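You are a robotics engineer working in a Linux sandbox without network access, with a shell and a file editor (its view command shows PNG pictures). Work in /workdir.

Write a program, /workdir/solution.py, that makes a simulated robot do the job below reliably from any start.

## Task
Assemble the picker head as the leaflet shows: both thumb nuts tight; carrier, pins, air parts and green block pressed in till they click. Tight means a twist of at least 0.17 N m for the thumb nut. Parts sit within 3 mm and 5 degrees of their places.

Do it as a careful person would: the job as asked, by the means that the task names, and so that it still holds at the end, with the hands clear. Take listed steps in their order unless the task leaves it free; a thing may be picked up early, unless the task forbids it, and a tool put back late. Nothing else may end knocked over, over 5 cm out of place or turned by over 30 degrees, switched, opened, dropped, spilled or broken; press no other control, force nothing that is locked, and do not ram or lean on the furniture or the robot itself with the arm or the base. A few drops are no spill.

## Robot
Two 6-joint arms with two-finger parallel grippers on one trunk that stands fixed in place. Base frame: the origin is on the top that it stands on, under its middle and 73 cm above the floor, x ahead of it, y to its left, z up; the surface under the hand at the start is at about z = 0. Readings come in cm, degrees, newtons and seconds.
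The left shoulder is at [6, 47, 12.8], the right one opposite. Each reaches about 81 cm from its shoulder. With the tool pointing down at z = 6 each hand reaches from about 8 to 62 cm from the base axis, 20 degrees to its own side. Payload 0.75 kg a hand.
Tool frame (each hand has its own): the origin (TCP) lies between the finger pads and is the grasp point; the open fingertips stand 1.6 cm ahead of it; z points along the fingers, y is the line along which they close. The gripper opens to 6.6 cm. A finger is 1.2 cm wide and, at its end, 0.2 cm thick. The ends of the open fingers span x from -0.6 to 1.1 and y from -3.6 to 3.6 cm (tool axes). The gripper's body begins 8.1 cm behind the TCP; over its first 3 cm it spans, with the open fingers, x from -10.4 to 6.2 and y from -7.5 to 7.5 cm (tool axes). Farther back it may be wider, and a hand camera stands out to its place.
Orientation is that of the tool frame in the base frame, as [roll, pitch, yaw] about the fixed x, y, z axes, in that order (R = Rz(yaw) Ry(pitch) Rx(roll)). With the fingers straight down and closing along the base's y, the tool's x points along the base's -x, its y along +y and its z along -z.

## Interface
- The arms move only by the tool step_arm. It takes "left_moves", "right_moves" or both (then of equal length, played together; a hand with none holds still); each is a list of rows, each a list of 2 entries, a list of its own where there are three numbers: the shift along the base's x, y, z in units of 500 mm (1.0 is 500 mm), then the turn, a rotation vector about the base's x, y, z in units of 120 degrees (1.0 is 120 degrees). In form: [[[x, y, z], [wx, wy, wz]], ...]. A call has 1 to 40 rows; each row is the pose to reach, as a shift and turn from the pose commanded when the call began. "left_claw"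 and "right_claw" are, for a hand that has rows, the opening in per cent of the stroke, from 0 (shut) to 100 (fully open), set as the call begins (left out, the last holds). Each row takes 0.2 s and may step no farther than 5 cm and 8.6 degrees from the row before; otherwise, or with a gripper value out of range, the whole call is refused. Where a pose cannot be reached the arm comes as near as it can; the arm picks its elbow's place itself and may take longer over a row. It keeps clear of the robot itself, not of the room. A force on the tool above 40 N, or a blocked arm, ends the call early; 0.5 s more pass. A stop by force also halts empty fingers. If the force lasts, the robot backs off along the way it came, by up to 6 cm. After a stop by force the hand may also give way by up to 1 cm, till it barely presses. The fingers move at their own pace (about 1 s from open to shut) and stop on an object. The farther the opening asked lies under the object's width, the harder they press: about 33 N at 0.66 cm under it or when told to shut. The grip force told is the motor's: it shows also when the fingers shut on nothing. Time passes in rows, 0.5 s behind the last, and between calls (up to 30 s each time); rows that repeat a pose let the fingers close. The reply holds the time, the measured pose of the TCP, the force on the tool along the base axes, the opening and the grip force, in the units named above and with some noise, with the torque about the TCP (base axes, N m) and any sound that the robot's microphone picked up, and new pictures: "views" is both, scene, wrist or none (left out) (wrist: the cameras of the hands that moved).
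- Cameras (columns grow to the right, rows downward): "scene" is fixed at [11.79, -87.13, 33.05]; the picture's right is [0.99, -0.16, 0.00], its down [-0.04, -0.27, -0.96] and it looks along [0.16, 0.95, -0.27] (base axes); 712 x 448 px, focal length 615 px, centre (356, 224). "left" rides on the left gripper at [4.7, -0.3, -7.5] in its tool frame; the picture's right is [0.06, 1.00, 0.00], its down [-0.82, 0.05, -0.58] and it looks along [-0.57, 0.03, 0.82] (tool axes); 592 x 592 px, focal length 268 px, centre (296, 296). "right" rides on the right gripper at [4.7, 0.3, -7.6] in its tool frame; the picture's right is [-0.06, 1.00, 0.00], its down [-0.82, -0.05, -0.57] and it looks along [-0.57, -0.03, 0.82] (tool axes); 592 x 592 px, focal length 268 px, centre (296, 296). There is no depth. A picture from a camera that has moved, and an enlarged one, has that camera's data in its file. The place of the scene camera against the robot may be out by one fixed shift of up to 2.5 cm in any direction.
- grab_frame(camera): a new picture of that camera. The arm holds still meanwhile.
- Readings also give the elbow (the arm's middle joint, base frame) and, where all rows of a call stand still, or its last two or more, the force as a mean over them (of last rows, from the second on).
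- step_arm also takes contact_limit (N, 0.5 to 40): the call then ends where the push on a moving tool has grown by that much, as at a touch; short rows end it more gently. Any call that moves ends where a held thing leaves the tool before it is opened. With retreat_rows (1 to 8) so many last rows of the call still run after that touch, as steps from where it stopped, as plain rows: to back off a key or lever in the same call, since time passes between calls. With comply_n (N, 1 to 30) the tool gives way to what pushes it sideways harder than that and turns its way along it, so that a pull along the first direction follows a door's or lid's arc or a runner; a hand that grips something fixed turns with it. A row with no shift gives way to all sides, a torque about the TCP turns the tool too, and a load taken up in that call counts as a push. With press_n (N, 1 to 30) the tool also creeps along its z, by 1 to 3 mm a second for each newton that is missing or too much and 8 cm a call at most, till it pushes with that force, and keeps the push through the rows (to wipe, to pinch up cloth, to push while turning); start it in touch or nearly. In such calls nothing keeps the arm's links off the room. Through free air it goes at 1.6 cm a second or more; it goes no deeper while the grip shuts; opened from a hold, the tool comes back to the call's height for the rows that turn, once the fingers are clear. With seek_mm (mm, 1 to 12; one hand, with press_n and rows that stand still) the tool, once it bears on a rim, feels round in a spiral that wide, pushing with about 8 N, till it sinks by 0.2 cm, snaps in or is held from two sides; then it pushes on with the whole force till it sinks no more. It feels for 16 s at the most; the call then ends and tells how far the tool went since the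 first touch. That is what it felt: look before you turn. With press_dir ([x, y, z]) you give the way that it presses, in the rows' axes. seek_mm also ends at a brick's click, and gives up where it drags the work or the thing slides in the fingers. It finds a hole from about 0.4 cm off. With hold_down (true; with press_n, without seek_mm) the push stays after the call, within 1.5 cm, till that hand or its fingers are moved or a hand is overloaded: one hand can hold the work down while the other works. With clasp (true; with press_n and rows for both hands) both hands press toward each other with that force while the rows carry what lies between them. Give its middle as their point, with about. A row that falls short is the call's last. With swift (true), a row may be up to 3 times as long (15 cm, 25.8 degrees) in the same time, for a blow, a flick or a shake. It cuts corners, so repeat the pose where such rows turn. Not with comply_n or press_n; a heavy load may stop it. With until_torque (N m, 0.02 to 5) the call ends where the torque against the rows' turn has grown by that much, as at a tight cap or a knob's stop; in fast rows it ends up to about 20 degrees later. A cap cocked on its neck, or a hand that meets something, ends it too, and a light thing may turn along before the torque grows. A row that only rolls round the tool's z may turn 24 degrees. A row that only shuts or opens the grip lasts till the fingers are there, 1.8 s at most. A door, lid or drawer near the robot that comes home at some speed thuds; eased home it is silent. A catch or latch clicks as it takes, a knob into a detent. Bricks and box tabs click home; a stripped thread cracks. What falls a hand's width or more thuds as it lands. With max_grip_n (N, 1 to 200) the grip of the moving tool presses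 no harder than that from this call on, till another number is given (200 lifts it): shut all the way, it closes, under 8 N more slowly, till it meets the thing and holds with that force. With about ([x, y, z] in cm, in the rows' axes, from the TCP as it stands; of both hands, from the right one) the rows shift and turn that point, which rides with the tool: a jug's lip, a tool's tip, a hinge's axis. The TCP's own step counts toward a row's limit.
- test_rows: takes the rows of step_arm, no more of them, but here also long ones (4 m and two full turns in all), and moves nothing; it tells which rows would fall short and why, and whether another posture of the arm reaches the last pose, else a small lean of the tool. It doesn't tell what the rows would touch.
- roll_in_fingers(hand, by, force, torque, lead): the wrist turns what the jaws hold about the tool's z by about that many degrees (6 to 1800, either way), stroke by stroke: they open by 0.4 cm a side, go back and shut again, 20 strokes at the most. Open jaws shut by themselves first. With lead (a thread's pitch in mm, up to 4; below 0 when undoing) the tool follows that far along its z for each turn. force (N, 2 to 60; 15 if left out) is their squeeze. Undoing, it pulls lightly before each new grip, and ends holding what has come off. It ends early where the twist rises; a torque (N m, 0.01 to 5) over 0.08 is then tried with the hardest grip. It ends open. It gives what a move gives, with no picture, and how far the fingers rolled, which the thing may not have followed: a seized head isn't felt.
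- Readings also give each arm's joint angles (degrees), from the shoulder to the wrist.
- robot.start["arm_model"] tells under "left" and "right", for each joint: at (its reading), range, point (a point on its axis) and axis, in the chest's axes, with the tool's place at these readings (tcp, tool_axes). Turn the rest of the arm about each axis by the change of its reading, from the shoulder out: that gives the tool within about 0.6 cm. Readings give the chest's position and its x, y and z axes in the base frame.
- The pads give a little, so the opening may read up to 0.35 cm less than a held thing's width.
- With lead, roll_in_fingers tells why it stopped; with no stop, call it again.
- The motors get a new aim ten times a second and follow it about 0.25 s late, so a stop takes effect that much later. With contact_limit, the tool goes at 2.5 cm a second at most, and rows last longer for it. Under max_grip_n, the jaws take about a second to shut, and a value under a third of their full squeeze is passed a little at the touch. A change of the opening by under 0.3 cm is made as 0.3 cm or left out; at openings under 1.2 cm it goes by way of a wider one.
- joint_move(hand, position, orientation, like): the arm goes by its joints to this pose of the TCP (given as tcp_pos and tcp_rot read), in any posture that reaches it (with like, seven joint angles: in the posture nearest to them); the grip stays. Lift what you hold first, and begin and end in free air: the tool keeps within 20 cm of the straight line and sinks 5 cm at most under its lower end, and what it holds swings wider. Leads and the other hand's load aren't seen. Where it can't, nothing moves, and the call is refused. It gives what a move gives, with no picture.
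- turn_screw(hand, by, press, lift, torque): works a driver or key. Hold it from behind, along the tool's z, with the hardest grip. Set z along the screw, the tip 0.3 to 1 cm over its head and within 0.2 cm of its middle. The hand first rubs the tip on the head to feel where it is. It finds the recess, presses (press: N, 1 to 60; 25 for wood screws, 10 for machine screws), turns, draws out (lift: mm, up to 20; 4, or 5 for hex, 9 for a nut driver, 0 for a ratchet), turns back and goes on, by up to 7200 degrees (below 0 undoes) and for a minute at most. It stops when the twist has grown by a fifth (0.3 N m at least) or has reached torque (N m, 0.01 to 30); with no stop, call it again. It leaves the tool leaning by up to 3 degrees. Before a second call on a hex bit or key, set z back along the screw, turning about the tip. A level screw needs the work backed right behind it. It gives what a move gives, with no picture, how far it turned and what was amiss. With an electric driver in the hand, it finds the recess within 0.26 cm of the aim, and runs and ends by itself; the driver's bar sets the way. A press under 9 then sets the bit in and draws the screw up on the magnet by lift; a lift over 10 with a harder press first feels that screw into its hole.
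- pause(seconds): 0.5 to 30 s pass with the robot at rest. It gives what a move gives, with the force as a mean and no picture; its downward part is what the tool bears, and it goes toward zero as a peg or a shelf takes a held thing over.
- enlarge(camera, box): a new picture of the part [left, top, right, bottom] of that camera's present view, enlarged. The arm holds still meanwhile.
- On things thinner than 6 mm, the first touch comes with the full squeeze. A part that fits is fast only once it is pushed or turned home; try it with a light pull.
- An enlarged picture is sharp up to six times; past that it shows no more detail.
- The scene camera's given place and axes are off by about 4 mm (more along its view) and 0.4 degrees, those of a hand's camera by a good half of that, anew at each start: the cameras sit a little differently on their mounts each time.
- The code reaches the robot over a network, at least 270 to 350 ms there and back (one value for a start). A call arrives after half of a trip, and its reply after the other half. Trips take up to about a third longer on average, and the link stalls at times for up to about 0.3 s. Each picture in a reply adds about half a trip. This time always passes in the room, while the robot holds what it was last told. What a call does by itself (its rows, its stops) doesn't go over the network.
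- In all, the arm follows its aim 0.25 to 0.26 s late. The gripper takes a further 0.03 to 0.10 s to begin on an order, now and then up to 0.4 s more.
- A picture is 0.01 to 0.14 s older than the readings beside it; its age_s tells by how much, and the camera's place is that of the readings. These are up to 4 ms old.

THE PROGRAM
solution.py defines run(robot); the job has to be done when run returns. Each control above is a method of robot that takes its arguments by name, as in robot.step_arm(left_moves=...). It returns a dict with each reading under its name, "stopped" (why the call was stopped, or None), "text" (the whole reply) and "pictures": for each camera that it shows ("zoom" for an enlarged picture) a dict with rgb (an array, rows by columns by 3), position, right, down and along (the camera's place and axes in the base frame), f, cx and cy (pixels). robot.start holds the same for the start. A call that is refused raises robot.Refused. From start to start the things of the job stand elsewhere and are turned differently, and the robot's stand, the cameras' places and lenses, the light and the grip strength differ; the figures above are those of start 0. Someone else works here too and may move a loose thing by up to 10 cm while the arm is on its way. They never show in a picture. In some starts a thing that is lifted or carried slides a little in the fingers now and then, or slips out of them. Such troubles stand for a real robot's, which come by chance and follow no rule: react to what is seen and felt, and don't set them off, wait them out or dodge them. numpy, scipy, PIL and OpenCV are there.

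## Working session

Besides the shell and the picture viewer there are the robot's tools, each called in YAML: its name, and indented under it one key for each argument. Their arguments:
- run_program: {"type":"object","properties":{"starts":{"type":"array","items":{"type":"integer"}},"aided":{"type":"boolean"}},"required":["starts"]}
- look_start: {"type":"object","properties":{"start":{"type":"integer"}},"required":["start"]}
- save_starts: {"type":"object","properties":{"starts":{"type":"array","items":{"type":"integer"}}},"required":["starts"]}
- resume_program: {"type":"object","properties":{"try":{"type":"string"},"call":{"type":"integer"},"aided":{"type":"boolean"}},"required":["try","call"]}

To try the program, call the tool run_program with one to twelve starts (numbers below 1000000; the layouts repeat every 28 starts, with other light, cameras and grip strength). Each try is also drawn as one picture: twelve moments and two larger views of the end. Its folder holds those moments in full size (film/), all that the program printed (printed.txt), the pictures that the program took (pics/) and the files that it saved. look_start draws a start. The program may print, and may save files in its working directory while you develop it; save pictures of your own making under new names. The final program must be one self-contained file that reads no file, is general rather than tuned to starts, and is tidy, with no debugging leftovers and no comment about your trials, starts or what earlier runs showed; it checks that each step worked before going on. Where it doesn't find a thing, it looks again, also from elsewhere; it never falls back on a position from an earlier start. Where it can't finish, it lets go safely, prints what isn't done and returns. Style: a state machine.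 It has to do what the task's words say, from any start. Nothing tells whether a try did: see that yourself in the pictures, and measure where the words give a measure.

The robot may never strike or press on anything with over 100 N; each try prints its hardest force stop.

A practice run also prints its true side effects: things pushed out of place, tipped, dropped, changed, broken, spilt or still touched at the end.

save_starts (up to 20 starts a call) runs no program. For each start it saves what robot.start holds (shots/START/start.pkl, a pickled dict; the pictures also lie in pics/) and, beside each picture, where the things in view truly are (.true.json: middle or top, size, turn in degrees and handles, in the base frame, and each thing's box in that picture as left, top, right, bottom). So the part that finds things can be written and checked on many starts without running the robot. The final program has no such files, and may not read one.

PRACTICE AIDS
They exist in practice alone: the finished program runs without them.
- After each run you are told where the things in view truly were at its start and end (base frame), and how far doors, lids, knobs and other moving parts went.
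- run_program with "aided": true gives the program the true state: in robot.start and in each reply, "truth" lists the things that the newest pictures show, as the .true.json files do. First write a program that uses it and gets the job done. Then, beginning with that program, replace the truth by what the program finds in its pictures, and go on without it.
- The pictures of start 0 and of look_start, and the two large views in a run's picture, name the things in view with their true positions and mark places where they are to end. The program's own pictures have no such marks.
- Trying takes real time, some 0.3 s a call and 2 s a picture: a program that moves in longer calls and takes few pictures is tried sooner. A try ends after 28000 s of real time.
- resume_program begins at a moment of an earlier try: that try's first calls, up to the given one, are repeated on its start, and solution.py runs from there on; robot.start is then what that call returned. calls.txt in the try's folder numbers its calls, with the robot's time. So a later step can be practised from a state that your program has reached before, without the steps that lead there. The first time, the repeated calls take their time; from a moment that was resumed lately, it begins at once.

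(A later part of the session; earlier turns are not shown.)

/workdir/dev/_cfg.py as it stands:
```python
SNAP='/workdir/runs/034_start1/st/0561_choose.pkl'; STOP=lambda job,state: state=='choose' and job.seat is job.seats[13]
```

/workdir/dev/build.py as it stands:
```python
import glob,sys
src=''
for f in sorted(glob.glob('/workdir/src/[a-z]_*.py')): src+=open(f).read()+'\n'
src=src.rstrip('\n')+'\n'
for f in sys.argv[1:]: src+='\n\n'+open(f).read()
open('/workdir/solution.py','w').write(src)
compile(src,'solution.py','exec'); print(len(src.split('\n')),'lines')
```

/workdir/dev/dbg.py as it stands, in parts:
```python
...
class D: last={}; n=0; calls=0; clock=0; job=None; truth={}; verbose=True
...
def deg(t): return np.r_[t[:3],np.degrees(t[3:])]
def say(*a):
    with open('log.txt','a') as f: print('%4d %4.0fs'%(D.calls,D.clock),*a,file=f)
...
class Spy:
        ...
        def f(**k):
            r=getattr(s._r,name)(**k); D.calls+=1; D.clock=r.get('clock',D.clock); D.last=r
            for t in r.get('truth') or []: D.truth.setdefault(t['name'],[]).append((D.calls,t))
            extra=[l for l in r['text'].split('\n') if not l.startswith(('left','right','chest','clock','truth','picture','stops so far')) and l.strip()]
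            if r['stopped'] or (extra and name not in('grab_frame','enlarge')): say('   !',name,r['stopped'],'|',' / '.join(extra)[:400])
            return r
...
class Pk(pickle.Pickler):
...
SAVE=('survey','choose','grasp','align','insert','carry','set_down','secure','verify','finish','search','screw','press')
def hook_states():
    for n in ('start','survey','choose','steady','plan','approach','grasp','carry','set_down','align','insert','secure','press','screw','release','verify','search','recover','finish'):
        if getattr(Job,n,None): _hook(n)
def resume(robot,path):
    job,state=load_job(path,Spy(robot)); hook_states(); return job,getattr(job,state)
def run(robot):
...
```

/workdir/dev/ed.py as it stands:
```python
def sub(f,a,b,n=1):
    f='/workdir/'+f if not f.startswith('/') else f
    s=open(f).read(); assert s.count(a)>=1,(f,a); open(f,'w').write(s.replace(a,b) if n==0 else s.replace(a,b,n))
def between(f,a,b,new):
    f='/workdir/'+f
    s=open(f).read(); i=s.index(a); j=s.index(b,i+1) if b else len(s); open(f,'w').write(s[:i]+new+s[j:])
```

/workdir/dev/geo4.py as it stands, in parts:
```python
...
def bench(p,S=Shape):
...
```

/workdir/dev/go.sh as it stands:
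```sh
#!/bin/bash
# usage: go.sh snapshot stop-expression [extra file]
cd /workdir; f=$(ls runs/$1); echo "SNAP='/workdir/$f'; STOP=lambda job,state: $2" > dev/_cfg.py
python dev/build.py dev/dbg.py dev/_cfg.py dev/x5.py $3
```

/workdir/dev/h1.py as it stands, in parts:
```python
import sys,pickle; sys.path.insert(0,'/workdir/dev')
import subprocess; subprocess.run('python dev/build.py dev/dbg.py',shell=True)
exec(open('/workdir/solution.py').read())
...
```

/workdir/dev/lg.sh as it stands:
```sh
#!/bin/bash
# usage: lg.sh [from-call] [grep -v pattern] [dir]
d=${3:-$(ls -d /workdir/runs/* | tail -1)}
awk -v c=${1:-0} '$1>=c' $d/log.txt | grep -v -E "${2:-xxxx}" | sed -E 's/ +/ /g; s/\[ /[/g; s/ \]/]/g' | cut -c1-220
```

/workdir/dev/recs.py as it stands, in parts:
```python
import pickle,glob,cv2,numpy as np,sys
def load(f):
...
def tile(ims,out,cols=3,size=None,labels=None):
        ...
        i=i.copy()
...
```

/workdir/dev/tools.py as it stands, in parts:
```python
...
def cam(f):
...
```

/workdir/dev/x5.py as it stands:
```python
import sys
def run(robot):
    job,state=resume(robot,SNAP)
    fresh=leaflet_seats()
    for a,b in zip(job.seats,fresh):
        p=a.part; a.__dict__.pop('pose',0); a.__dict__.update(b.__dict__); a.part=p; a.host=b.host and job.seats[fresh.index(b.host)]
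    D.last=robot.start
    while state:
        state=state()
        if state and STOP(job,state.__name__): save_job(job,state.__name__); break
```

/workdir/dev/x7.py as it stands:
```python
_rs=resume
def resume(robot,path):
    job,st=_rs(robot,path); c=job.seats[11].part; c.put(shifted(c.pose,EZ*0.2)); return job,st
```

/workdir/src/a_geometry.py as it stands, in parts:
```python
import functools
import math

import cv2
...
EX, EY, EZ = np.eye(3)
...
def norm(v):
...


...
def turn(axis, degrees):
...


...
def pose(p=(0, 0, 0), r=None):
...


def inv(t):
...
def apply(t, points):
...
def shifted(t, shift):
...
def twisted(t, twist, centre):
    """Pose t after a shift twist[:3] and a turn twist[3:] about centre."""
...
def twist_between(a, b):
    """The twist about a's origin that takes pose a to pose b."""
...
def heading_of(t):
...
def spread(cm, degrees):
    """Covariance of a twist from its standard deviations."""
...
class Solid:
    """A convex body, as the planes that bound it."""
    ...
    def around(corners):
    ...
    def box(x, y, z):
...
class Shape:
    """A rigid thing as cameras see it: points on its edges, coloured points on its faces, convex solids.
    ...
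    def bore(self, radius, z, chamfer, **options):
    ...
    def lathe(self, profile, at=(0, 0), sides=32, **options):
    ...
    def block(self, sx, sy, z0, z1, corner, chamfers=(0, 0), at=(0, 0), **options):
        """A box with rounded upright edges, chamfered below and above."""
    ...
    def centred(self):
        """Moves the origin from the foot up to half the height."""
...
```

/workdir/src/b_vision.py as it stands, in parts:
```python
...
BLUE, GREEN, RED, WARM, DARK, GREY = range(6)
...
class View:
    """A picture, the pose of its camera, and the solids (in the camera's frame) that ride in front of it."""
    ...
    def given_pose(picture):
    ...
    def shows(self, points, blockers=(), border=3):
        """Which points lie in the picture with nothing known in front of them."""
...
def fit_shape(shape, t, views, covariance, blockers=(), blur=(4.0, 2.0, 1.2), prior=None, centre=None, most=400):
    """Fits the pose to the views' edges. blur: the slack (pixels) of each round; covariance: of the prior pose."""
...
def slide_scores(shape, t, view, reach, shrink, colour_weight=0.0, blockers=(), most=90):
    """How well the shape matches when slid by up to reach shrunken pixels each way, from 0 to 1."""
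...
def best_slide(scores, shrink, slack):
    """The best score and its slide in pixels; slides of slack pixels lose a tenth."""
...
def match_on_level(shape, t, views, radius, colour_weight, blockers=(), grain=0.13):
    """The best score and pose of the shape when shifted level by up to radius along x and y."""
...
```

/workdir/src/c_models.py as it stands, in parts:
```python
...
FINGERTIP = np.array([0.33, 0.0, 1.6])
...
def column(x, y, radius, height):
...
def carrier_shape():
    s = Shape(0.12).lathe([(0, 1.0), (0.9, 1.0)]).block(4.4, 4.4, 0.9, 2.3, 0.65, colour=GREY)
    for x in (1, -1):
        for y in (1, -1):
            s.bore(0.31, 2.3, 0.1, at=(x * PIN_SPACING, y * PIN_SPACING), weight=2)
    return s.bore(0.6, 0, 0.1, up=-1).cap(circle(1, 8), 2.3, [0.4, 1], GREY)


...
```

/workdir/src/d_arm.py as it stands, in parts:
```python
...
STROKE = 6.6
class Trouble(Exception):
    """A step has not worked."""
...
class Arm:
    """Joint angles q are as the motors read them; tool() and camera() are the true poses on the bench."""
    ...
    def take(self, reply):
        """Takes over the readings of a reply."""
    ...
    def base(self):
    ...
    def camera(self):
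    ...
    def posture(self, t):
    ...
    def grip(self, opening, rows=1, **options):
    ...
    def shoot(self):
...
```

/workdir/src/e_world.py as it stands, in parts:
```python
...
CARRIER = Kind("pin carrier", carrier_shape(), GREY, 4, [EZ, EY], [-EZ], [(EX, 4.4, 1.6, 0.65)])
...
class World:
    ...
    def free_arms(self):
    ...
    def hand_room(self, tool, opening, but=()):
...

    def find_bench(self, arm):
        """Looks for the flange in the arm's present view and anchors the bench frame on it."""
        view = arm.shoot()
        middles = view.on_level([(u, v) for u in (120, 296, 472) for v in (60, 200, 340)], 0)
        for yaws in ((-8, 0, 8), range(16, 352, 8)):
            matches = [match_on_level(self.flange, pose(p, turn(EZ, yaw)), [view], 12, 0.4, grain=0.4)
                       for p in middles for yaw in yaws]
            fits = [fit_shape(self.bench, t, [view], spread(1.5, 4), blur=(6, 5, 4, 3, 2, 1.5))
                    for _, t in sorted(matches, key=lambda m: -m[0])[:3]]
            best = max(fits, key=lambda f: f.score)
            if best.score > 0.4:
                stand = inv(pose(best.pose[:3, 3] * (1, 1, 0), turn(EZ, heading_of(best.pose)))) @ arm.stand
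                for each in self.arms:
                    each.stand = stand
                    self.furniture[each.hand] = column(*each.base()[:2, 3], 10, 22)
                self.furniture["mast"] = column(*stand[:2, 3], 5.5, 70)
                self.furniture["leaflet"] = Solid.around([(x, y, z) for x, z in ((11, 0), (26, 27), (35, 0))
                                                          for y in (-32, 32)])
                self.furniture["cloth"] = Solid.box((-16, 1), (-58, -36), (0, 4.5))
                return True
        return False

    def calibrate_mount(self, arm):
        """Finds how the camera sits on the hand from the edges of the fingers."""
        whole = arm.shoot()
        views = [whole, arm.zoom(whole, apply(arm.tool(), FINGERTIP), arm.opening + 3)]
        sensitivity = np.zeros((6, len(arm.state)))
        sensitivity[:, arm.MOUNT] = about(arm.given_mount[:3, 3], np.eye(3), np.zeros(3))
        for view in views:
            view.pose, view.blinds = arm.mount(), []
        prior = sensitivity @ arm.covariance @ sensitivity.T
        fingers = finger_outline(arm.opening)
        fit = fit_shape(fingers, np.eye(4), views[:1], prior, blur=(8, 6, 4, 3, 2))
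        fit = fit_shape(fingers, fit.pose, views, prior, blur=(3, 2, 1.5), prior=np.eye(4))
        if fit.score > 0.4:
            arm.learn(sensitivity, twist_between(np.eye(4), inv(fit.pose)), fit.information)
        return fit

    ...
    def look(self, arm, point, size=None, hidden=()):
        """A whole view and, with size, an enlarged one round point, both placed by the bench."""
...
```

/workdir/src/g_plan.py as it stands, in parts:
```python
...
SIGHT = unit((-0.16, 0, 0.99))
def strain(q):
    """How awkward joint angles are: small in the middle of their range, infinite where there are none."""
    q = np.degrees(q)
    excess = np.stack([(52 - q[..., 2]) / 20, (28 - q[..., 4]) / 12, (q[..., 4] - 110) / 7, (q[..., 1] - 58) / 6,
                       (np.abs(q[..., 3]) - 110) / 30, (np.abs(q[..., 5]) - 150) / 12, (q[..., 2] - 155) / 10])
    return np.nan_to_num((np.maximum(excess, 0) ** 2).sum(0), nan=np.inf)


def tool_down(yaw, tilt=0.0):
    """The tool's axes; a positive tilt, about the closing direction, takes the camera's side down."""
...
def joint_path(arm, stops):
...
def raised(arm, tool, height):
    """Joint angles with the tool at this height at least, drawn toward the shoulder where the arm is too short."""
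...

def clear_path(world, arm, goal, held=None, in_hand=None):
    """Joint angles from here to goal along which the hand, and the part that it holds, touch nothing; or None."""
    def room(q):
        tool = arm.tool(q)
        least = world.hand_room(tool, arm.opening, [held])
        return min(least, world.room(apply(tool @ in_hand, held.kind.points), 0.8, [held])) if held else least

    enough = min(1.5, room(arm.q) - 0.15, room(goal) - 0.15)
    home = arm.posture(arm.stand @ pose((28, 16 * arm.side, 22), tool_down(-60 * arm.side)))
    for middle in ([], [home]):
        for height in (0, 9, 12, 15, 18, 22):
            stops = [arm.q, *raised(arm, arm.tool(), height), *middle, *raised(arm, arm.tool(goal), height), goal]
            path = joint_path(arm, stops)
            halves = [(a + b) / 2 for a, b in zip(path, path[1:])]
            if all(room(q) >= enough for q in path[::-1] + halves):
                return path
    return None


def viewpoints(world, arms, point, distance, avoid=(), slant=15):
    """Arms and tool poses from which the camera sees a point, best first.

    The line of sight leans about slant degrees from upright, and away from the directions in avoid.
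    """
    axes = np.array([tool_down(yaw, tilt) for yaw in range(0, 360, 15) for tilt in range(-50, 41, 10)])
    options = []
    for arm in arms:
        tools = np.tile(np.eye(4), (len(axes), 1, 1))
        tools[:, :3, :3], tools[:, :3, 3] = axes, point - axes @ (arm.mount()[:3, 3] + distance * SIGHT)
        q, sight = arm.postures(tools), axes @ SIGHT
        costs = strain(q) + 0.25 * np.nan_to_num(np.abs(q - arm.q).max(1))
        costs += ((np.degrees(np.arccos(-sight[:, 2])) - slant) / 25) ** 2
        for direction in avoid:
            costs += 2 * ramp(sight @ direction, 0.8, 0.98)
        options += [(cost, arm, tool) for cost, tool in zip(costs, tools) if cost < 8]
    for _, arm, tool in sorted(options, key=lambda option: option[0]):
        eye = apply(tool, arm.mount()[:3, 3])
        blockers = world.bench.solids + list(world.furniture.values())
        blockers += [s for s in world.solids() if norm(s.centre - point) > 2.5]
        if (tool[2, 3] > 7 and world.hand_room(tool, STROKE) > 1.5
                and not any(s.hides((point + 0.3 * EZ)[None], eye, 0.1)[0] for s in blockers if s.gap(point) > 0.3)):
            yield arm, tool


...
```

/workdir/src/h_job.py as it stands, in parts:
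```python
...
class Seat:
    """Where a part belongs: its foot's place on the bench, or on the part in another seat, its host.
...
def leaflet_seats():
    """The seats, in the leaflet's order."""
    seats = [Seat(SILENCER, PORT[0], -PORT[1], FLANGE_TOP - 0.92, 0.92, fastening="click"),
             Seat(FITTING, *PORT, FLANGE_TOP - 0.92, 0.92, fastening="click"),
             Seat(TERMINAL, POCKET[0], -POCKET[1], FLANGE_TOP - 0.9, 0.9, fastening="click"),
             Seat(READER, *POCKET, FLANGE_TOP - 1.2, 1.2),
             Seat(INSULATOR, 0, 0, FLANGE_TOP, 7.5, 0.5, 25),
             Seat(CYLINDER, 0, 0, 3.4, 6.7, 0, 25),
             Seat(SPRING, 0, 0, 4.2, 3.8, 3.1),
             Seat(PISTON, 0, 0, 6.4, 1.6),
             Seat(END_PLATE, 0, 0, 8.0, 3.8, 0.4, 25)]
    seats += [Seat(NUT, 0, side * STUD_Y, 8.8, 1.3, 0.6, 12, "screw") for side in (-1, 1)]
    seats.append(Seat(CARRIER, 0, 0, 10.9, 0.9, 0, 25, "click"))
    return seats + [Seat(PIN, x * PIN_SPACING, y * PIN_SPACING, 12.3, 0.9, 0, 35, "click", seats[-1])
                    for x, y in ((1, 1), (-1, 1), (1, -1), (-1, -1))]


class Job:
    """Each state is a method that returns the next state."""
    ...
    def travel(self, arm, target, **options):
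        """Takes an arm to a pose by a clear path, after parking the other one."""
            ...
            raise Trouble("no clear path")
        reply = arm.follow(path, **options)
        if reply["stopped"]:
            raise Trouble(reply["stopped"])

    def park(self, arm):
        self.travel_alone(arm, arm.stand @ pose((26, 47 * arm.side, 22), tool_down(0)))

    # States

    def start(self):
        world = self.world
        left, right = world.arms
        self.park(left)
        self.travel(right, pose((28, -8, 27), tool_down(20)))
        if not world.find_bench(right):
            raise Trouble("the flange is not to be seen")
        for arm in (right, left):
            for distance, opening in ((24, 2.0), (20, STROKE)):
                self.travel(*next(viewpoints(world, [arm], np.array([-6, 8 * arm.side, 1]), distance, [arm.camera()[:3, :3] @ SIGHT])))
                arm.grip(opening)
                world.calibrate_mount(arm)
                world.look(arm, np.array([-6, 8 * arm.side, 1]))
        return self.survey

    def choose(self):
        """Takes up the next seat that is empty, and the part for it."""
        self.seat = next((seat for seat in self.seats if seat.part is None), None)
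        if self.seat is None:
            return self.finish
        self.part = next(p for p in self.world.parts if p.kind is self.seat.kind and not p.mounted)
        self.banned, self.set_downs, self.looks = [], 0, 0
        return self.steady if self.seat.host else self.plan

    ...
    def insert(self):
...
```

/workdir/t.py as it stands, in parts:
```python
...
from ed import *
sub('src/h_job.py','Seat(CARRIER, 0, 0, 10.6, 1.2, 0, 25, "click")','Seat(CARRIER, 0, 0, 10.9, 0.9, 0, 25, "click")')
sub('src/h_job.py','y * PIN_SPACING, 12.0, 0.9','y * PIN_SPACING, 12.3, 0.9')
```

View /workdir/pics/a.png

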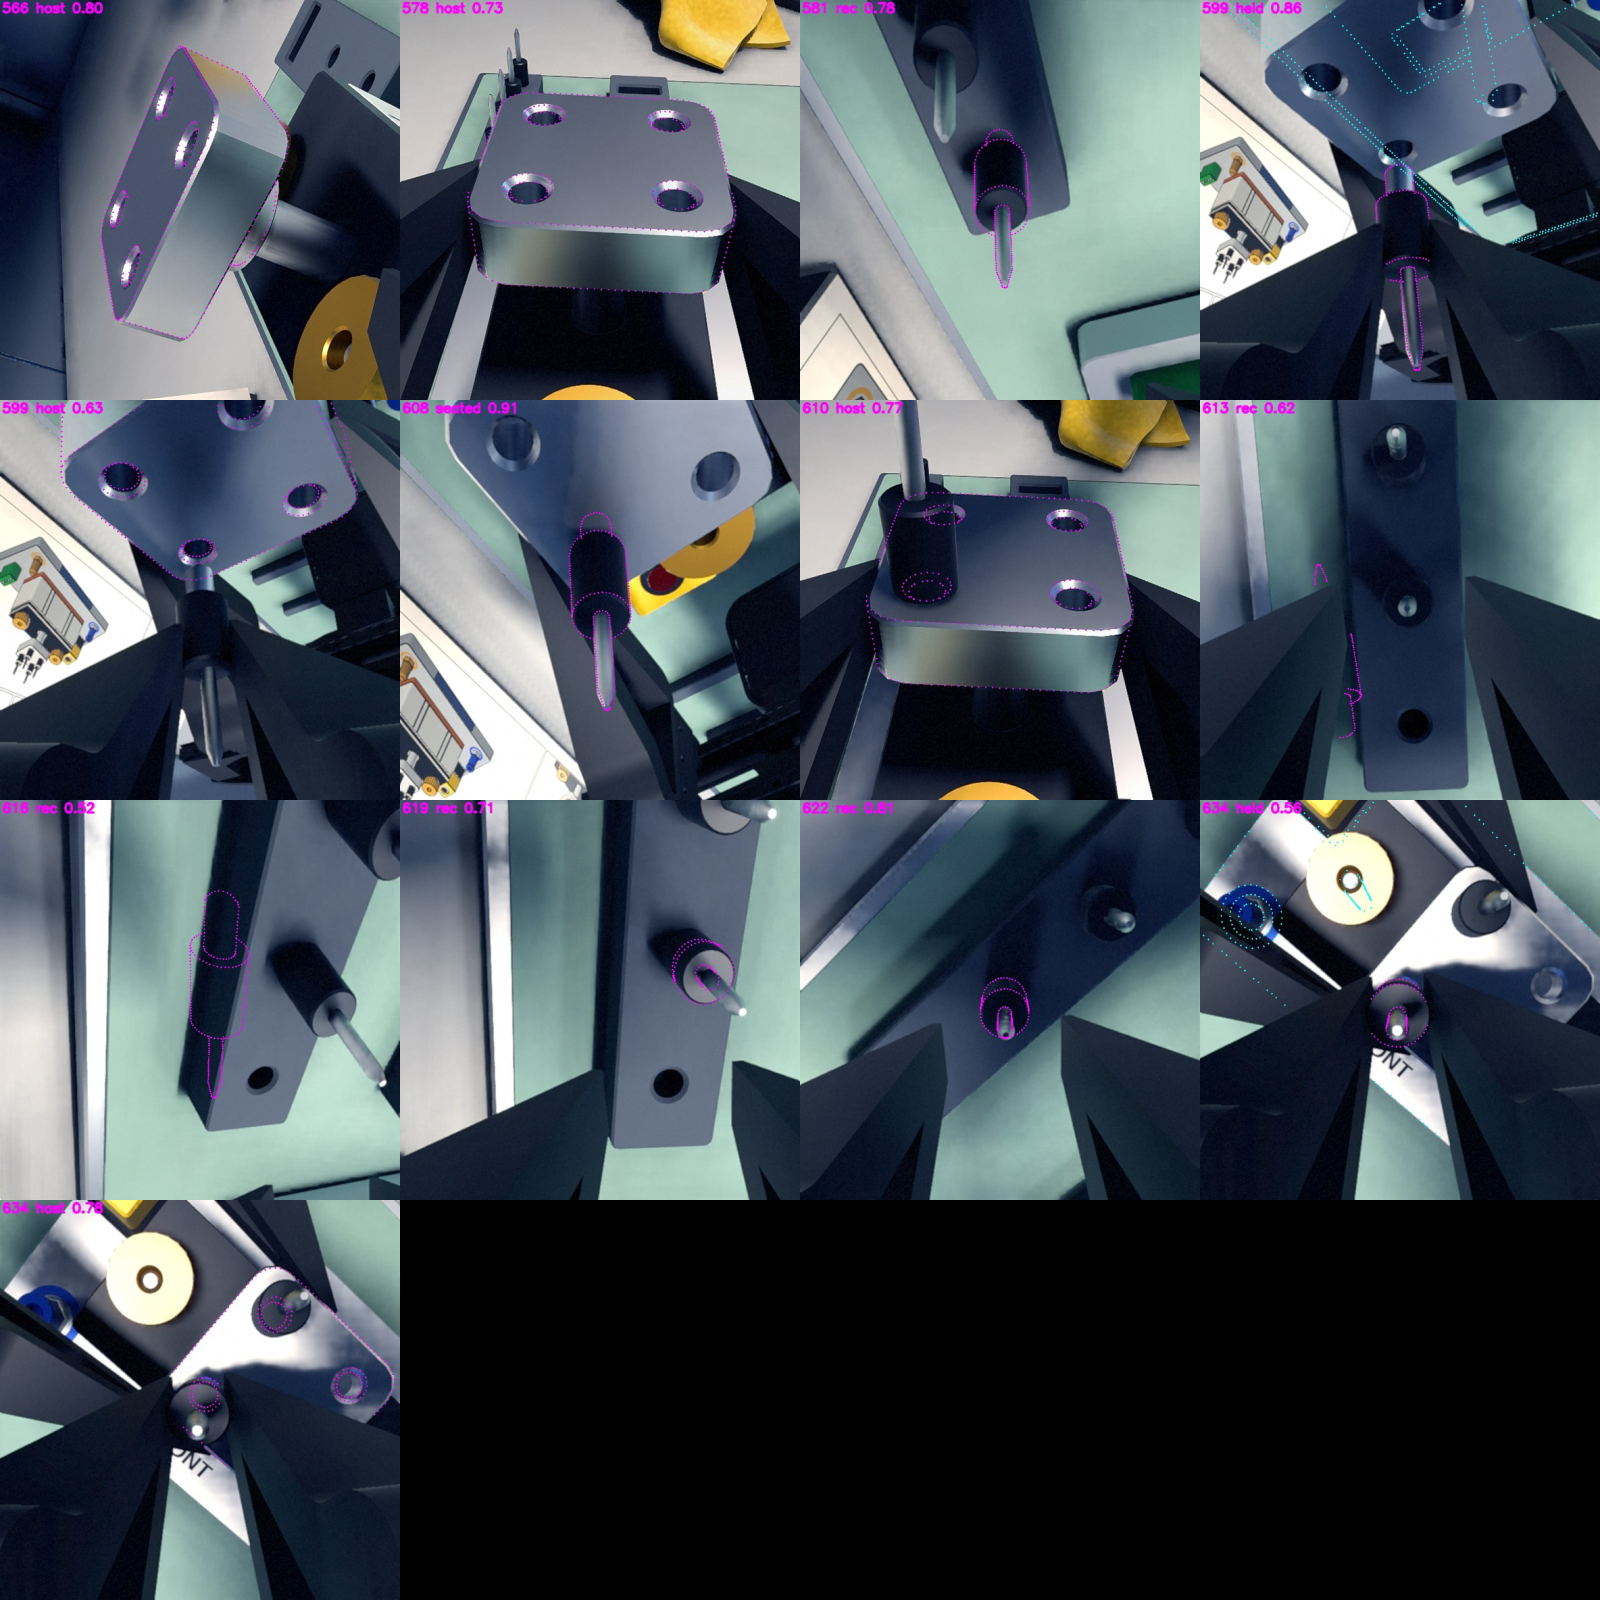

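```bash
cd /workdir; grep -h -o "heard: [a-z ,]*" runs/*/log.txt | sort | uniq -c; grep -h -B1 -A1 "heard" runs/01[78]*/log.txt | cut -c1-170 | sed -E 's/ +/ /g' | head -12; ls runs/037_start1/pics | head -20; cat runs/037_start1/pics/$(ls runs/037_start1/pics | grep json | sed -n 2p)
```

```text
      7 heard: snap
      1 heard: thud 
 58 117s push (4,) miss [-0.05 0.07 0.21 -0.14 -0.08 0. ] F [ 2.8 -7. 7.8] T [ 0.09 -0.14 0.19] TRUE-est [ 0.05 0.03 -0.09] tilt 1 yaw 65.0
 59 119s ! step_arm None | heard: snap
 59 119s push (6,) miss [-0.02 0.05 0.11 -0.27 -0.04 0. ] F [-0.1 -3.4 15.7] T [ 0.18 -0.16 0.42] TRUE-est [ 0.02 -0.05 -0.09] tilt 1 yaw 65.0
--
 89 178s push (6,) miss [-0.07 -0.04 0.13 0.56 -0.75 -0. ] F [ 2.4 13.8 16.4] T [ 0.03 -0.15 -0.21] TRUE-est [0.07 0.04 0.04] tilt 0 yaw 123.0
 90 179s ! step_arm None | heard: snap
 90 179s push (8,) miss [-0.11 -0.01 0.04 0.93 -0.99 -0. ] F [ 3. 16.6 19.7] T [-0.21 -0.1 -0.48] TRUE-est [0.11 0.01 0.03] tilt 0 yaw 124.0
--
 119 237s push (4,) miss [-0.01 0.35 0.57 0.86 -0.06 -0.04] F [-1.5 -1.3 9.9] T [-0.08 -0.03 0.01] TRUE-est [ 0.01 -0.15 0.01] tilt 6 yaw -90.0
 120 239s ! step_arm None | heard: snap
 120 239s push (6,) miss [-0.03 0.3 0.15 1.06 -0.13 0.25] F [ 4.9 6.3 13. ] T [-0.1 0.07 0.11] TRUE-est [ 0.03 -0.2 -0.08] tilt 6 yaw -90.0
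630_zoom.json
630_zoom.png
634_left.json
634_left.png
635_zoom.json
635_zoom.png
643_left.json
643_left.png
644_zoom.json
644_zoom.png
646_left.json
646_left.png
647_zoom.json
647_zoom.png
649_right.json
649_right.png
650_zoom.json
650_zoom.png
660_right.json
660_right.png
{"position": [29.63, 23.01, 17.43], "right": [-0.4456, 0.0802, -0.8917], "down": [0.7174, 0.6278, -0.302], "along": [0.5356, -0.7742, -0.3372], "f": 267.5, "cx": 296.0, "cy": 296.0, "age_s": 0.03}
```

```bash
cd /workdir; cat > dev/x8.py <<'E'
_f=Arm.follow
def follow(s,path,*a,**k):
    say('follow from',np.degrees(s.q).round(),'aim-reading',deg(twist_between(s.reading,s.aim)),len(path))
    if len(path)>6:
        for q in path[::3]: say('      ',np.degrees(q).round())
    r=_f(s,path,*a,**k); say('  goal',np.degrees(path[-1]).round(),'got',np.degrees(s.q).round(),r[s.hand+'_joint angles'],'aim-reading',deg(twist_between(s.reading,s.aim))); return r
Arm.follow=follow
E
dev/go.sh 034_start1/st/0561_choose.pkl "state=='plan'" "dev/x7.py dev/x8.py"
```

```text
2130 lines
```

resume_program:
  try: "034_start1"
  call: 561
  aided: true

```text
start 1: the program ran to its end; ended at 1443 s after 16 calls; force stops 0; side effects: head hub is still touched; picture: runs/038_start1/film.png
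truly, at the start (base frame, cm): insulating plate middle [37.8, 30.5, 2.0], turned -90.0 degrees; cylinder block middle [21.0, 30.5, 3.1], turned -90.0 degrees; return spring middle [7.3, 3.4, 1.1], turned 7.0 degrees; brass piston middle [18.1, 7.3, 3.5], turned 90.0 degrees; end plate middle [29.4, 30.5, 2.0], turned -90.0 degrees; code reader middle [47.2, -19.6, 1.2], turned 3.0 degrees; thumb nut middle [13.1, 20.8, 0.8], turned 100.0 degrees; thumb nut middle [16.5, -13.6, 1.6], turned -24.0 degrees; pin carrier middle [25.4, -13.8, 2.0], turned -65.0 degrees; gripper pin middle [38.5, -8.0, 3.6], turned -90.0 degrees; gripper pin middle [38.5, -11.0, 3.6], turned -90.0 degrees; gripper pin middle [38.5, -14.0, 3.6], turned -90.0 degrees; gripper pin middle [38.5, -17.0, 3.6], turned -90.0 degrees; air fitting middle [22.1, -20.9, 1.5], turned 137.0 degrees; air silencer middle [18.4, -21.6, 1.5], turned -160.0 degrees; terminal block middle [14.3, -2.6, 1.1], turned 180.0 degrees
truly, at the end (base frame, cm): insulating plate middle [32.5, 9.0, 3.0], turned -90.0 degrees; cylinder block middle [32.5, 9.0, 5.7], turned -90.0 degrees; brass piston middle [32.5, 9.0, 9.1], turned -20.0 degrees; end plate middle [32.5, 9.0, 8.4], turned -90.0 degrees; code reader middle [35.1, 17.1, 4.0], turned 90.0 degrees; thumb nut middle [32.5, 4.5, 9.6], turned 142.0 degrees; thumb nut middle [32.5, 13.5, 9.6], turned 30.0 degrees; pin carrier middle [32.4, 9.0, 12.1], turned 0.0 degrees; gripper pin middle [38.5, -8.0, 3.6], turned -90.0 degrees; gripper pin middle [38.5, -11.0, 3.6], turned -90.0 degrees; gripper pin middle [38.5, -14.0, 3.6], turned -90.0 degrees; gripper pin middle [38.5, -17.0, 3.6], turned -90.0 degrees; air fitting middle [28.9, 16.8, 3.5], turned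 123.0 degrees; air silencer middle [28.9, 1.2, 3.5], turned 65.0 degrees; terminal block middle [35.1, 0.8, 3.3], turned -90.0 degrees; head flange middle [32.5, 9.0, 5.5], turned -90.0 degrees
```

```bash
cd /workdir; dev/lg.sh 549 "xxx" | sed 's/array//g' | cut -c1-200 | head -42
```

```text
 561 0s CHOOSE pin carrier
 561 0s STEADY pin
 561 0s follow from [61. 44. 31. 11. 86. 151.] aim-reading [-0.05 -0.05 1.89 1.9 -1.1 0.03] 27
 561 0s [61. 44. 31. 11. 86. 151.]
 561 0s [53. 35. 41. 10. 87. 133.]
 561 0s [46. 27. 52. 9. 87. 114.]
 561 0s [38. 18. 63. 8. 88. 96.]
 561 0s [30. 9. 73. 7. 88. 78.]
 561 0s [23. 0. 84. 6. 88. 59.]
 561 0s [15. -9. 94. 5. 89. 41.]
 561 0s [7. -17. 105. 4. 89. 22.]
 561 0s [-0. -26. 116. 2. 90. 4.]
 562 1417s goal [-3. -29. 119. 2. 90. -2.] got [-3. -29. 119. 2. 89. -2.] [-2.8, -28.7, 0.0, 119.3, 2.0, 89.3, -2.1] aim-reading [-0.17 -0.01 0.37 0. -0.98 0.07]
 562 1417s follow from [-1. -27. 118. -2. 90. -2.] aim-reading [-0.27 0.02 0.33 -0.13 -0.65 0.05] 19
 562 1417s [-1. -27. 118. -2. 90. -2.]
 562 1417s [-4. -20. 120. -21. 87. -7.]
 562 1417s [-8. -13. 123. -40. 84. -13.]
 562 1417s [-12. -6. 126. -58. 81. -19.]
 562 1417s [-16. 1. 129. -77. 77. -24.]
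 562 1417s [-20. 8. 131. -95. 74. -30.]
 562 1417s [-22. 13. 133. -107. 72. -33.]
 563 1422s goal [-22. 13. 133. -107. 72. -33.] got [-22. 12. 132. -106. 71. 33.] [22.5, 11.9, 0.0, 132.2, 106.2, 71.1, -32.6] aim-reading [-0.01 0. 0.23 -0.64 10. 1.3]
 564 1424s grip 6.20 -> 6.13 0.1
 566 1424s localise 0.84 n 347 corr [-0.05 0.07 0.02 0.11 -0.03 -0.03]
 566 1424s host 0.80 [0.02 -0.04 0.06 -1.36 1.09 -1.36] [(([0. , 0.1, 12.1]), 2, -1.0)]
 566 1424s follow from [-22. 12. 132. -106. 71. 33.] aim-reading [-0.04 -0.01 0.17 -0.47 9.91 1.1] 12
 566 1424s [-23. 12. 132. -107. 71. 27.]
 566 1424s [-24. 13. 132. -108. 71. 11.]
 566 1424s [-25. 14. 132. -109. 70. -6.]
 566 1424s [-26. 14. 131. -110. 70. -22.]
 567 1429s goal [-26. 15. 131. -111. 70. -33.] got [-26. 15. 131. -111. 70. -23.] [26.3, 15.0, 0.0, 130.7, 111.2, 70.0, 22.5] aim-reading [0. -0.03 0.78 -0.81 2.66 0.29]
 567 1429s slide l [0.02 4.36 12.76] err [0.25 -0.12 0.14 -0.44 -10.59 -1.34] F [1. -2. -0.] TRUE-est [0. 0. 0.] tilt 0 yaw -90.0
 567 1429s follow from [-26. 15. 131. -111. 70. -23.] aim-reading [0. -0.03 0.78 -0.81 2.66 0.29] 2
 568 1431s goal [-26. 15. 131. -111. 70. -33.] got [-26. 15. 131. -111. 70. -30.] [26.2, 14.5, 0.0, 131.0, 110.9, 69.8, 29.6] aim-reading [0. -0.01 0.62 -0.58 1.27 0.24]
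 568 1431s slide l [0.02 4.36 12.76] err [0.15 -0.05 0.31 -0.3 -3.84 -0.42] F [4. -1. -2.] TRUE-est [0. 0. 0.] tilt 0 yaw -90.0
 568 1431s follow from [-26. 15. 131. -111. 70. -30.] aim-reading [0. -0.01 0.62 -0.58 1.27 0.24] 1
 569 1433s goal [-26. 15. 131. -111. 70. -33.] got [-26. 15. 131. -111. 70. -31.] [26.2, 14.6, 0.0, 131.0, 110.7, 69.6, 31.4] aim-reading [0.1 -0.01 0.8 -0.84 0.3 0.2]
 569 1433s slide l [0.02 4.36 12.76] err [0.07 -0.07 0.16 -0.02 -2.07 -0.27] F [-1. 1. -2.] TRUE-est [0. 0. 0.] tilt 0 yaw -90.0
 569 1433s follow from [-26. 15. 131. -111. 70. -31.] aim-reading [0.1 -0.01 0.8 -0.84 0.3 0.2] 1
 570 1435s goal [-26. 15. 131. -111. 70. -33.] got [-26. 15. 131. -111. 69. -32.] [26.3, 14.6, 0.0, 131.4, 111.1, 69.5, 31.8] aim-reading [0.09 -0.06 0.91 -0.85 -0.28 -0.08]
 570 1435s slide l [0.02 4.36 12.76] err [0.02 0. 0.01 0.11 -1.25 0.09] F [2. -0. -5.] TRUE-est [0. 0. 0.] tilt 0 yaw -90.0
 570 1435s follow from [-26. 15. 131. -111. 69. -32.] aim-reading [0.09 -0.06 0.91 -0.85 -0.28 -0.08] 3
```

```bash
cd /workdir; python - <<'E'
import cv2,numpy as np
ims=[cv2.imread('runs/037_start1/pics/%s_zoom.png'%n) for n in (635,647)]
print([i.shape for i in ims])
o=np.hstack([cv2.resize((255*(i/255.)**0.6).astype(np.uint8),(800,800),interpolation=cv2.INTER_CUBIC) for i in ims]); cv2.imwrite('pics/a.png',o)
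E
```

```text
[(592, 592, 3), (592, 592, 3)]
```

View /workdir/pics/a.png

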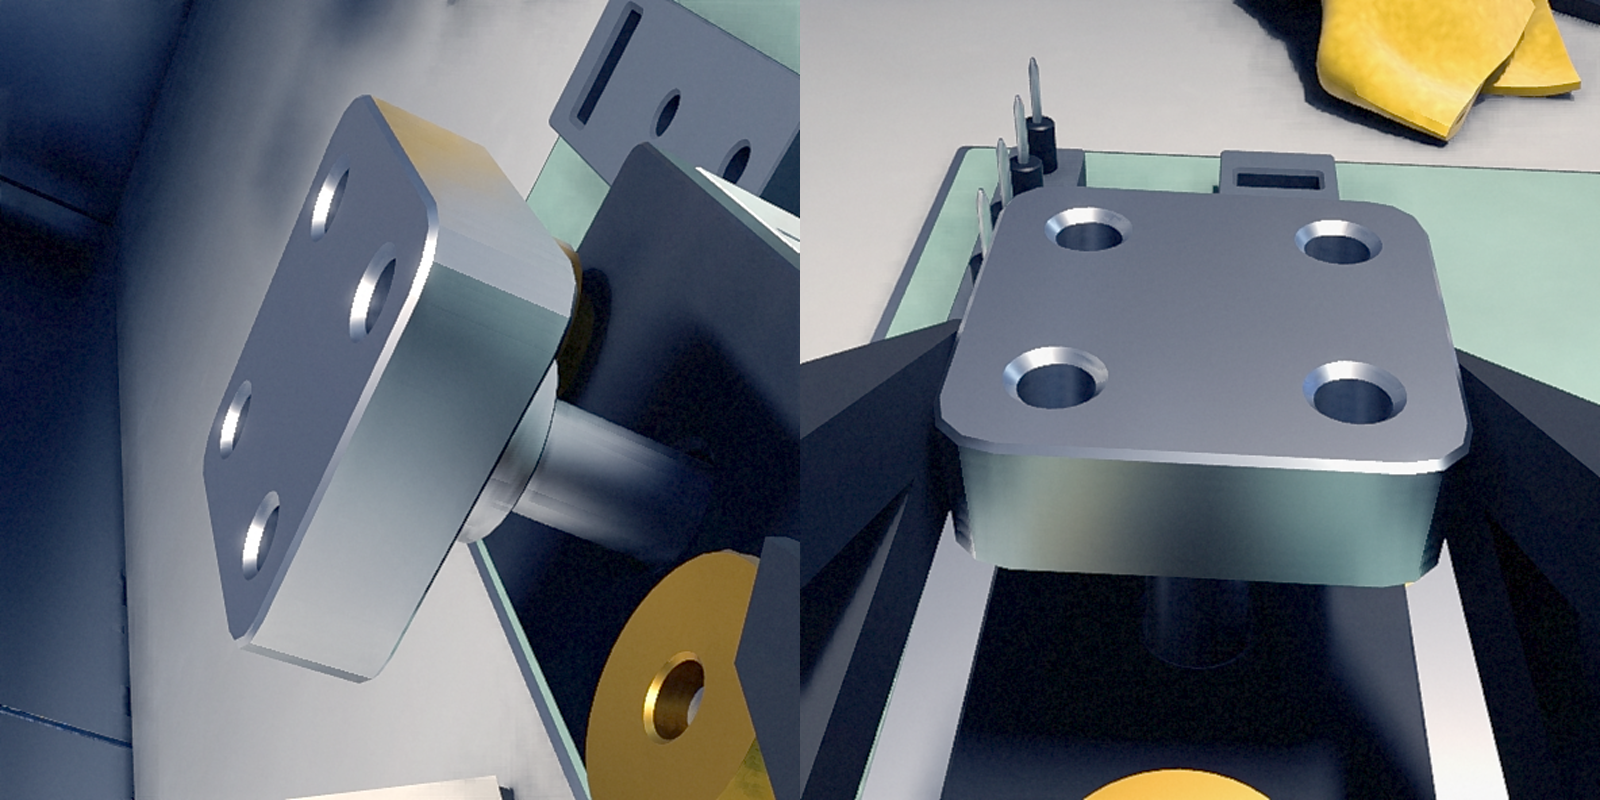

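```bash
cd /workdir; cat > dev/h2.py <<'E'
exec(open('/workdir/dev/tools.py').read())
def shape(size=4.4,ch=0.06,cb=0.05,corner=0.6,zb=0.9,hub=1.0,hole=0.32,hc=0.1,sp=1.25):
    s = Shape(0.12).lathe([(0, hub), (zb, hub)]).block(size, size, zb, 2.3, corner,(cb,ch), colour=GREY)
    for x in (1, -1):
        for y in (1, -1): s.bore(hole, 2.3, hc, at=(x * sp, y * sp), weight=2)
    return s.centred()
views=[]
for n in (635,644,647):
    c=cam('runs/037_start1/pics/%d_zoom.png'%n); v=View(c,View.given_pose(c)); 
    sh=shape(); t=pose((32.5,9,12.1))
    sc,sl=best_slide(slide_scores(sh,t,v,30,4),4,300); t=shifted(t,v.pose[:3,:2]@sl*norm(t[:3,3]-v.pose[:3,3])/v.f)
    best=max((fit_shape(sh,twisted(t,np.r_[np.random.randn(3)*0.2,np.random.randn(3)*0.03],t[:3,3]),[v],spread(1,8),blur=(16,12,8,6,4,3,2,1.5)) for k in range(12)),key=lambda f:f.score)
    print(n,best.score,best.pose[:3,3],best.pose[:3,2]); views.append([v,best.pose])
P=dict(size=4.4,ch=0.06,cb=0.05,corner=0.6,zb=0.9,hub=1.0,hole=0.32,hc=0.1,sp=1.25)
def ev(P):
    sh=shape(**P); return np.mean([fit_shape(sh,t,[v],spread(1,8),blur=(4,3,2,1.5,1.2),most=1000).score for v,t in views])
for it in range(2):
  for k in P:
    vals=P[k]+np.array([-0.06,-0.04,-0.02,0,0.02,0.04,0.06])*(2 if k in('corner','hub') else 0.5 if k in('hole','hc','sp','ch') else 1); vals=vals[vals>0.005]
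    sc=[ev({**P,k:x}) for x in vals]; P[k]=vals[np.argmax(sc)]; print(k,vals,np.array(sc))
print(P)
E
python dev/h2.py
```

```text
635 0.8361897474767104 [34.234  9.355 13.071] [0.041 0.064 0.997]
644 0.8074446577898083 [33.885  9.43  12.675] [0.029 0.069 0.997]
647 0.778934761721923 [33.942  9.413 12.682] [0.016 0.049 0.999]
size [4.34 4.36 4.38 4.4  4.42 4.44 4.46] [0.782 0.799 0.809 0.809 0.799 0.784 0.763]
ch [0.03 0.04 0.05 0.06 0.07 0.08 0.09] [0.697 0.733 0.78  0.809 0.796 0.753 0.696]
cb [0.01 0.03 0.05 0.07 0.09 0.11] [0.745 0.785 0.809 0.813 0.784 0.739]
corner [0.48 0.52 0.56 0.6  0.64 0.68 0.72] [0.74  0.761 0.789 0.813 0.812 0.789 0.764]
zb [0.84 0.86 0.88 0.9  0.92 0.94 0.96] [0.724 0.772 0.806 0.813 0.782 0.74  0.717]
hub [0.88 0.92 0.96 1.   1.04 1.08 1.12] [0.808 0.806 0.809 0.813 0.816 0.81  0.803]
hole [0.29 0.3  0.31 0.32 0.33 0.34 0.35] [0.715 0.745 0.781 0.816 0.84  0.84  0.812]
hc [0.07 0.08 0.09 0.1  0.11 0.12 0.13] [0.737 0.779 0.817 0.84  0.835 0.804 0.758]
sp [1.22 1.23 1.24 1.25 1.26 1.27 1.28] [0.789 0.825 0.846 0.84  0.812 0.78  0.751]
size [4.32 4.34 4.36 4.38 4.4  4.42 4.44] [0.814 0.838 0.85  0.846 0.826 0.796 0.766]
ch [0.03 0.04 0.05 0.06 0.07 0.08 0.09] [0.721 0.769 0.821 0.85  0.834 0.788 0.721]
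cb [0.01 0.03 0.05 0.07 0.09 0.11 0.13] [0.768 0.806 0.835 0.85  0.825 0.779 0.755]
corner [0.48 0.52 0.56 0.6  0.64 0.68 0.72] [0.781 0.806 0.832 0.85  0.84  0.814 0.795]
zb [0.84 0.86 0.88 0.9  0.92 0.94 0.96] [0.751 0.79  0.83  0.85  0.824 0.78  0.749]
hub [0.92 0.96 1.   1.04 1.08 1.12 1.16] [0.842 0.847 0.849 0.85  0.843 0.837 0.837]
hole [0.3  0.31 0.32 0.33 0.34 0.35 0.36] [0.748 0.789 0.828 0.85  0.843 0.809 0.76 ]
hc [0.07 0.08 0.09 0.1  0.11 0.12 0.13] [0.737 0.782 0.825 0.85  0.843 0.807 0.755]
sp [1.21 1.22 1.23 1.24 1.25 1.26 1.27] [0.773 0.811 0.842 0.85  0.829 0.795 0.764]
{'size': np.float64(4.360000000000001), 'ch': np.float64(0.06), 'cb': np.float64(0.07), 'corner': np.float64(0.6), 'zb': np.float64(0.9), 'hub': np.float64(1.04), 'hole': np.float64(0.33), 'hc': np.float64(0.1), 'sp': np.float64(1.24)}
```

```bash
cd /workdir; python - <<'E'
import sys; sys.path.insert(0,'dev')
from ed import *
sub('src/c_models.py','''.lathe([(0, 1.0), (0.9, 1.0)]).block(4.4, 4.4, 0.9, 2.3, 0.65, colour=GREY)''','''.lathe([(0, 1.04), (0.9, 1.04)]).block(4.4, 4.4, 0.9, 2.3, 0.6, (0.06, 0.06), colour=GREY)''')
sub('src/c_models.py','s.bore(0.31, 2.3, 0.1,','s.bore(0.333, 2.3, 0.1,')
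sub('src/h_job.py','Seat(CARRIER, 0, 0, 10.9, 0.9','Seat(CARRIER, 0, 0, 10.95, 0.85')
sub('src/h_job.py','12.3, 0.9, 0, 35','12.38, 0.88, 0, 40')
between('src/e_world.py','    def find_bench','    def calibrate_mount','''    def find_bench(self, arm, yaws):
        """Looks for the flange, at these headings, in the arm's present view and anchors the bench frame on it."""
        view = arm.shoot()
        middles = np.array([(x, y, 0.0) for x in range(16, 60, 8) for y in range(-24, 25, 8)])
        matches = [match_on_level(self.flange, pose(p, turn(EZ, yaw)), [view], 4.8, 0.3, grain=0.3)
                   for p in middles[view.shows(middles)] for yaw in yaws]
        fits = [fit_shape(self.bench, t, [view], spread(1.5, 4), blur=(6, 5, 4, 3, 2, 1.5))
                for _, t in sorted(matches, key=lambda m: -m[0])[:6]]
        best = max(fits, key=lambda f: f.score * min(1.0, f.count / 150))
        if best.score < 0.5 or best.count < 100:
            return False
        stand = inv(pose(best.pose[:3, 3] * (1, 1, 0), turn(EZ, heading_of(best.pose))))
        for each in self.arms:
            each.stand = stand
            self.furniture[each.hand] = column(*each.base()[:2, 3], 10, 22)
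        self.furniture["mast"] = column(*stand[:2, 3], 5.5, 70)
        self.furniture["leaflet"] = Solid.around([(x, y, z) for x, z in ((11, 0), (26, 27), (35, 0)) for y in (-32, 32)])
        self.furniture["cloth"] = Solid.box((-16, 1), (-58, -36), (0, 4.5))
        return True

''')
between('src/h_job.py','    def start(self):','    def choose','''    def start(self):
        """Finds the bench."""
        left, right = self.world.arms
        self.park(left)
        for yaws in ((-6, 0, 6), range(0, 360, 6)):
            for x, y, yaw in ((28, -6, 20), (34, -2, 20), (26, -14, 45), (22, -2, 0)):
                self.travel(right, pose((x, y, 27), tool_down(yaw, -10)))
                if self.world.find_bench(right, yaws):
                    return self.calibrate
        raise Trouble("the flange is not to be seen")

    def calibrate(self):
        """Shows each camera its own fingers and the bench."""
        for arm in self.world.arms[::-1]:
            point = np.array([-6, 8 * arm.side, 1])
            for distance, opening in ((24, 2.0), (20, STROKE)):
                self.go_and_see(point, distance, [arm], [arm.camera()[:3, :3] @ SIGHT])
                arm.grip(opening)
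                self.world.calibrate_mount(arm)
                self.world.look(arm, point)
        return self.survey

''')
sub('src/h_job.py','''    # States
''','''    def go_and_see(self, point, distance, arms=None, avoid=(), slant=15):
        """Takes a camera to where it sees a point. Gives its arm."""
        for arm, tool in itertools.islice(viewpoints(self.world, arms or self.world.free_arms(), point, distance,
                                                     avoid, slant), 8):
            if clear_path(self.world, arm, arm.posture(tool)):
                self.travel(arm, tool)
                return arm
        raise Trouble("there is no view of it")

    # States
''')
sub('src/a_geometry.py','import functools\n','import functools\nimport itertools\n')
between('src/g_plan.py','def clear_path','def viewpoints','''def clear_path(world, arm, goal, held=None, in_hand=None):
    """Joint angles from here to goal along which the hand, and the part that it holds, touch nothing; or None.

    Away from its ends the path stays high enough to pass over parts that are not where they were seen.
    """
    ends = [arm.tool()[:2, 3], arm.tool(goal)[:2, 3]]
    lowest = np.vstack([FINGERTIP, apply(in_hand, held.kind.points)]) if held else FINGERTIP[None]

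    def room(q):
        tool = arm.tool(q)
        points = apply(tool, lowest)
        if points[:, 2].min() < min(7, 3 * min(norm(tool[:2, 3] - end) for end in ends)):
            return -np.inf
        least = world.hand_room(tool, arm.opening, [held])
        return min(least, world.room(points, 0.8, [held])) if held else least

    enough = min(1.5, room(arm.q) - 0.15, room(goal) - 0.15)
    home = arm.posture(arm.stand @ pose((28, 16 * arm.side, 22), tool_down(-60 * arm.side)))
    for middle in ([], [home]):
        for height in (0, 9.5, 12, 15, 18, 22, 26):
            stops = [arm.q, *raised(arm, arm.tool(), height), *middle, *raised(arm, arm.tool(goal), height), goal]
            path = joint_path(arm, stops)
            halves = [(a + b) / 2 for a, b in zip(path, path[1:])]
            if all(room(q) >= enough for q in path[::-1] + halves):
                return path
    return None


''')
sub('src/g_plan.py','(52 - q[..., 2]) / 20','(55 - q[..., 2]) / 15')
sub('dev/dbg.py',"('start','survey'","('start','calibrate','survey'")
sub('dev/dbg.py',"""hook_states(); return job,getattr(job,state)""","""hook_states()
    for a in job.world.arms:
        old=a.reading; a.take(robot.start)
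        if norm(twist_between(old,a.reading)*(1,1,1,20,20,20))>1: a.aim,a.aim_doubt=a.reading,10
    return job,getattr(job,state)""")
E
cat > dev/x8.py <<'E'
def survey(self):
    w=self.world; views=[]
    pts=[(x,y) for k,y in enumerate((24,8,-10,-28)) for x in (6,-8,-22)[::1 if k%2 else -1]]
    for x,y in pts:
        p=np.array([x,y,1.0])
        try: arm=self.go_and_see(p,24)
        except Trouble as e: say(e,x,y); continue
        v=w.look(arm,p)[0]; views.append((p,arm.hand,v))
    D.job=self
    Pk(open('survey.pkl','wb'),4).dump((self,(views,self.truth0,D.truth),D.calls))
    return None
Job.survey=survey
_fb=World.find_bench
def fb(s,arm,yaws):
    t=time.process_time(); r=_fb(s,arm,yaws); say('find_bench',r,arm.stand[:3,3],heading_of(arm.stand),time.process_time()-t); return r
World.find_bench=fb
def run(robot):
    hook_states(); job=D.job=Job(Spy(robot)); job.truth0=robot.start['truth']
    job.run(job.start)
E
python dev/build.py dev/dbg.py dev/x8.py
```

```text
2150 lines
```

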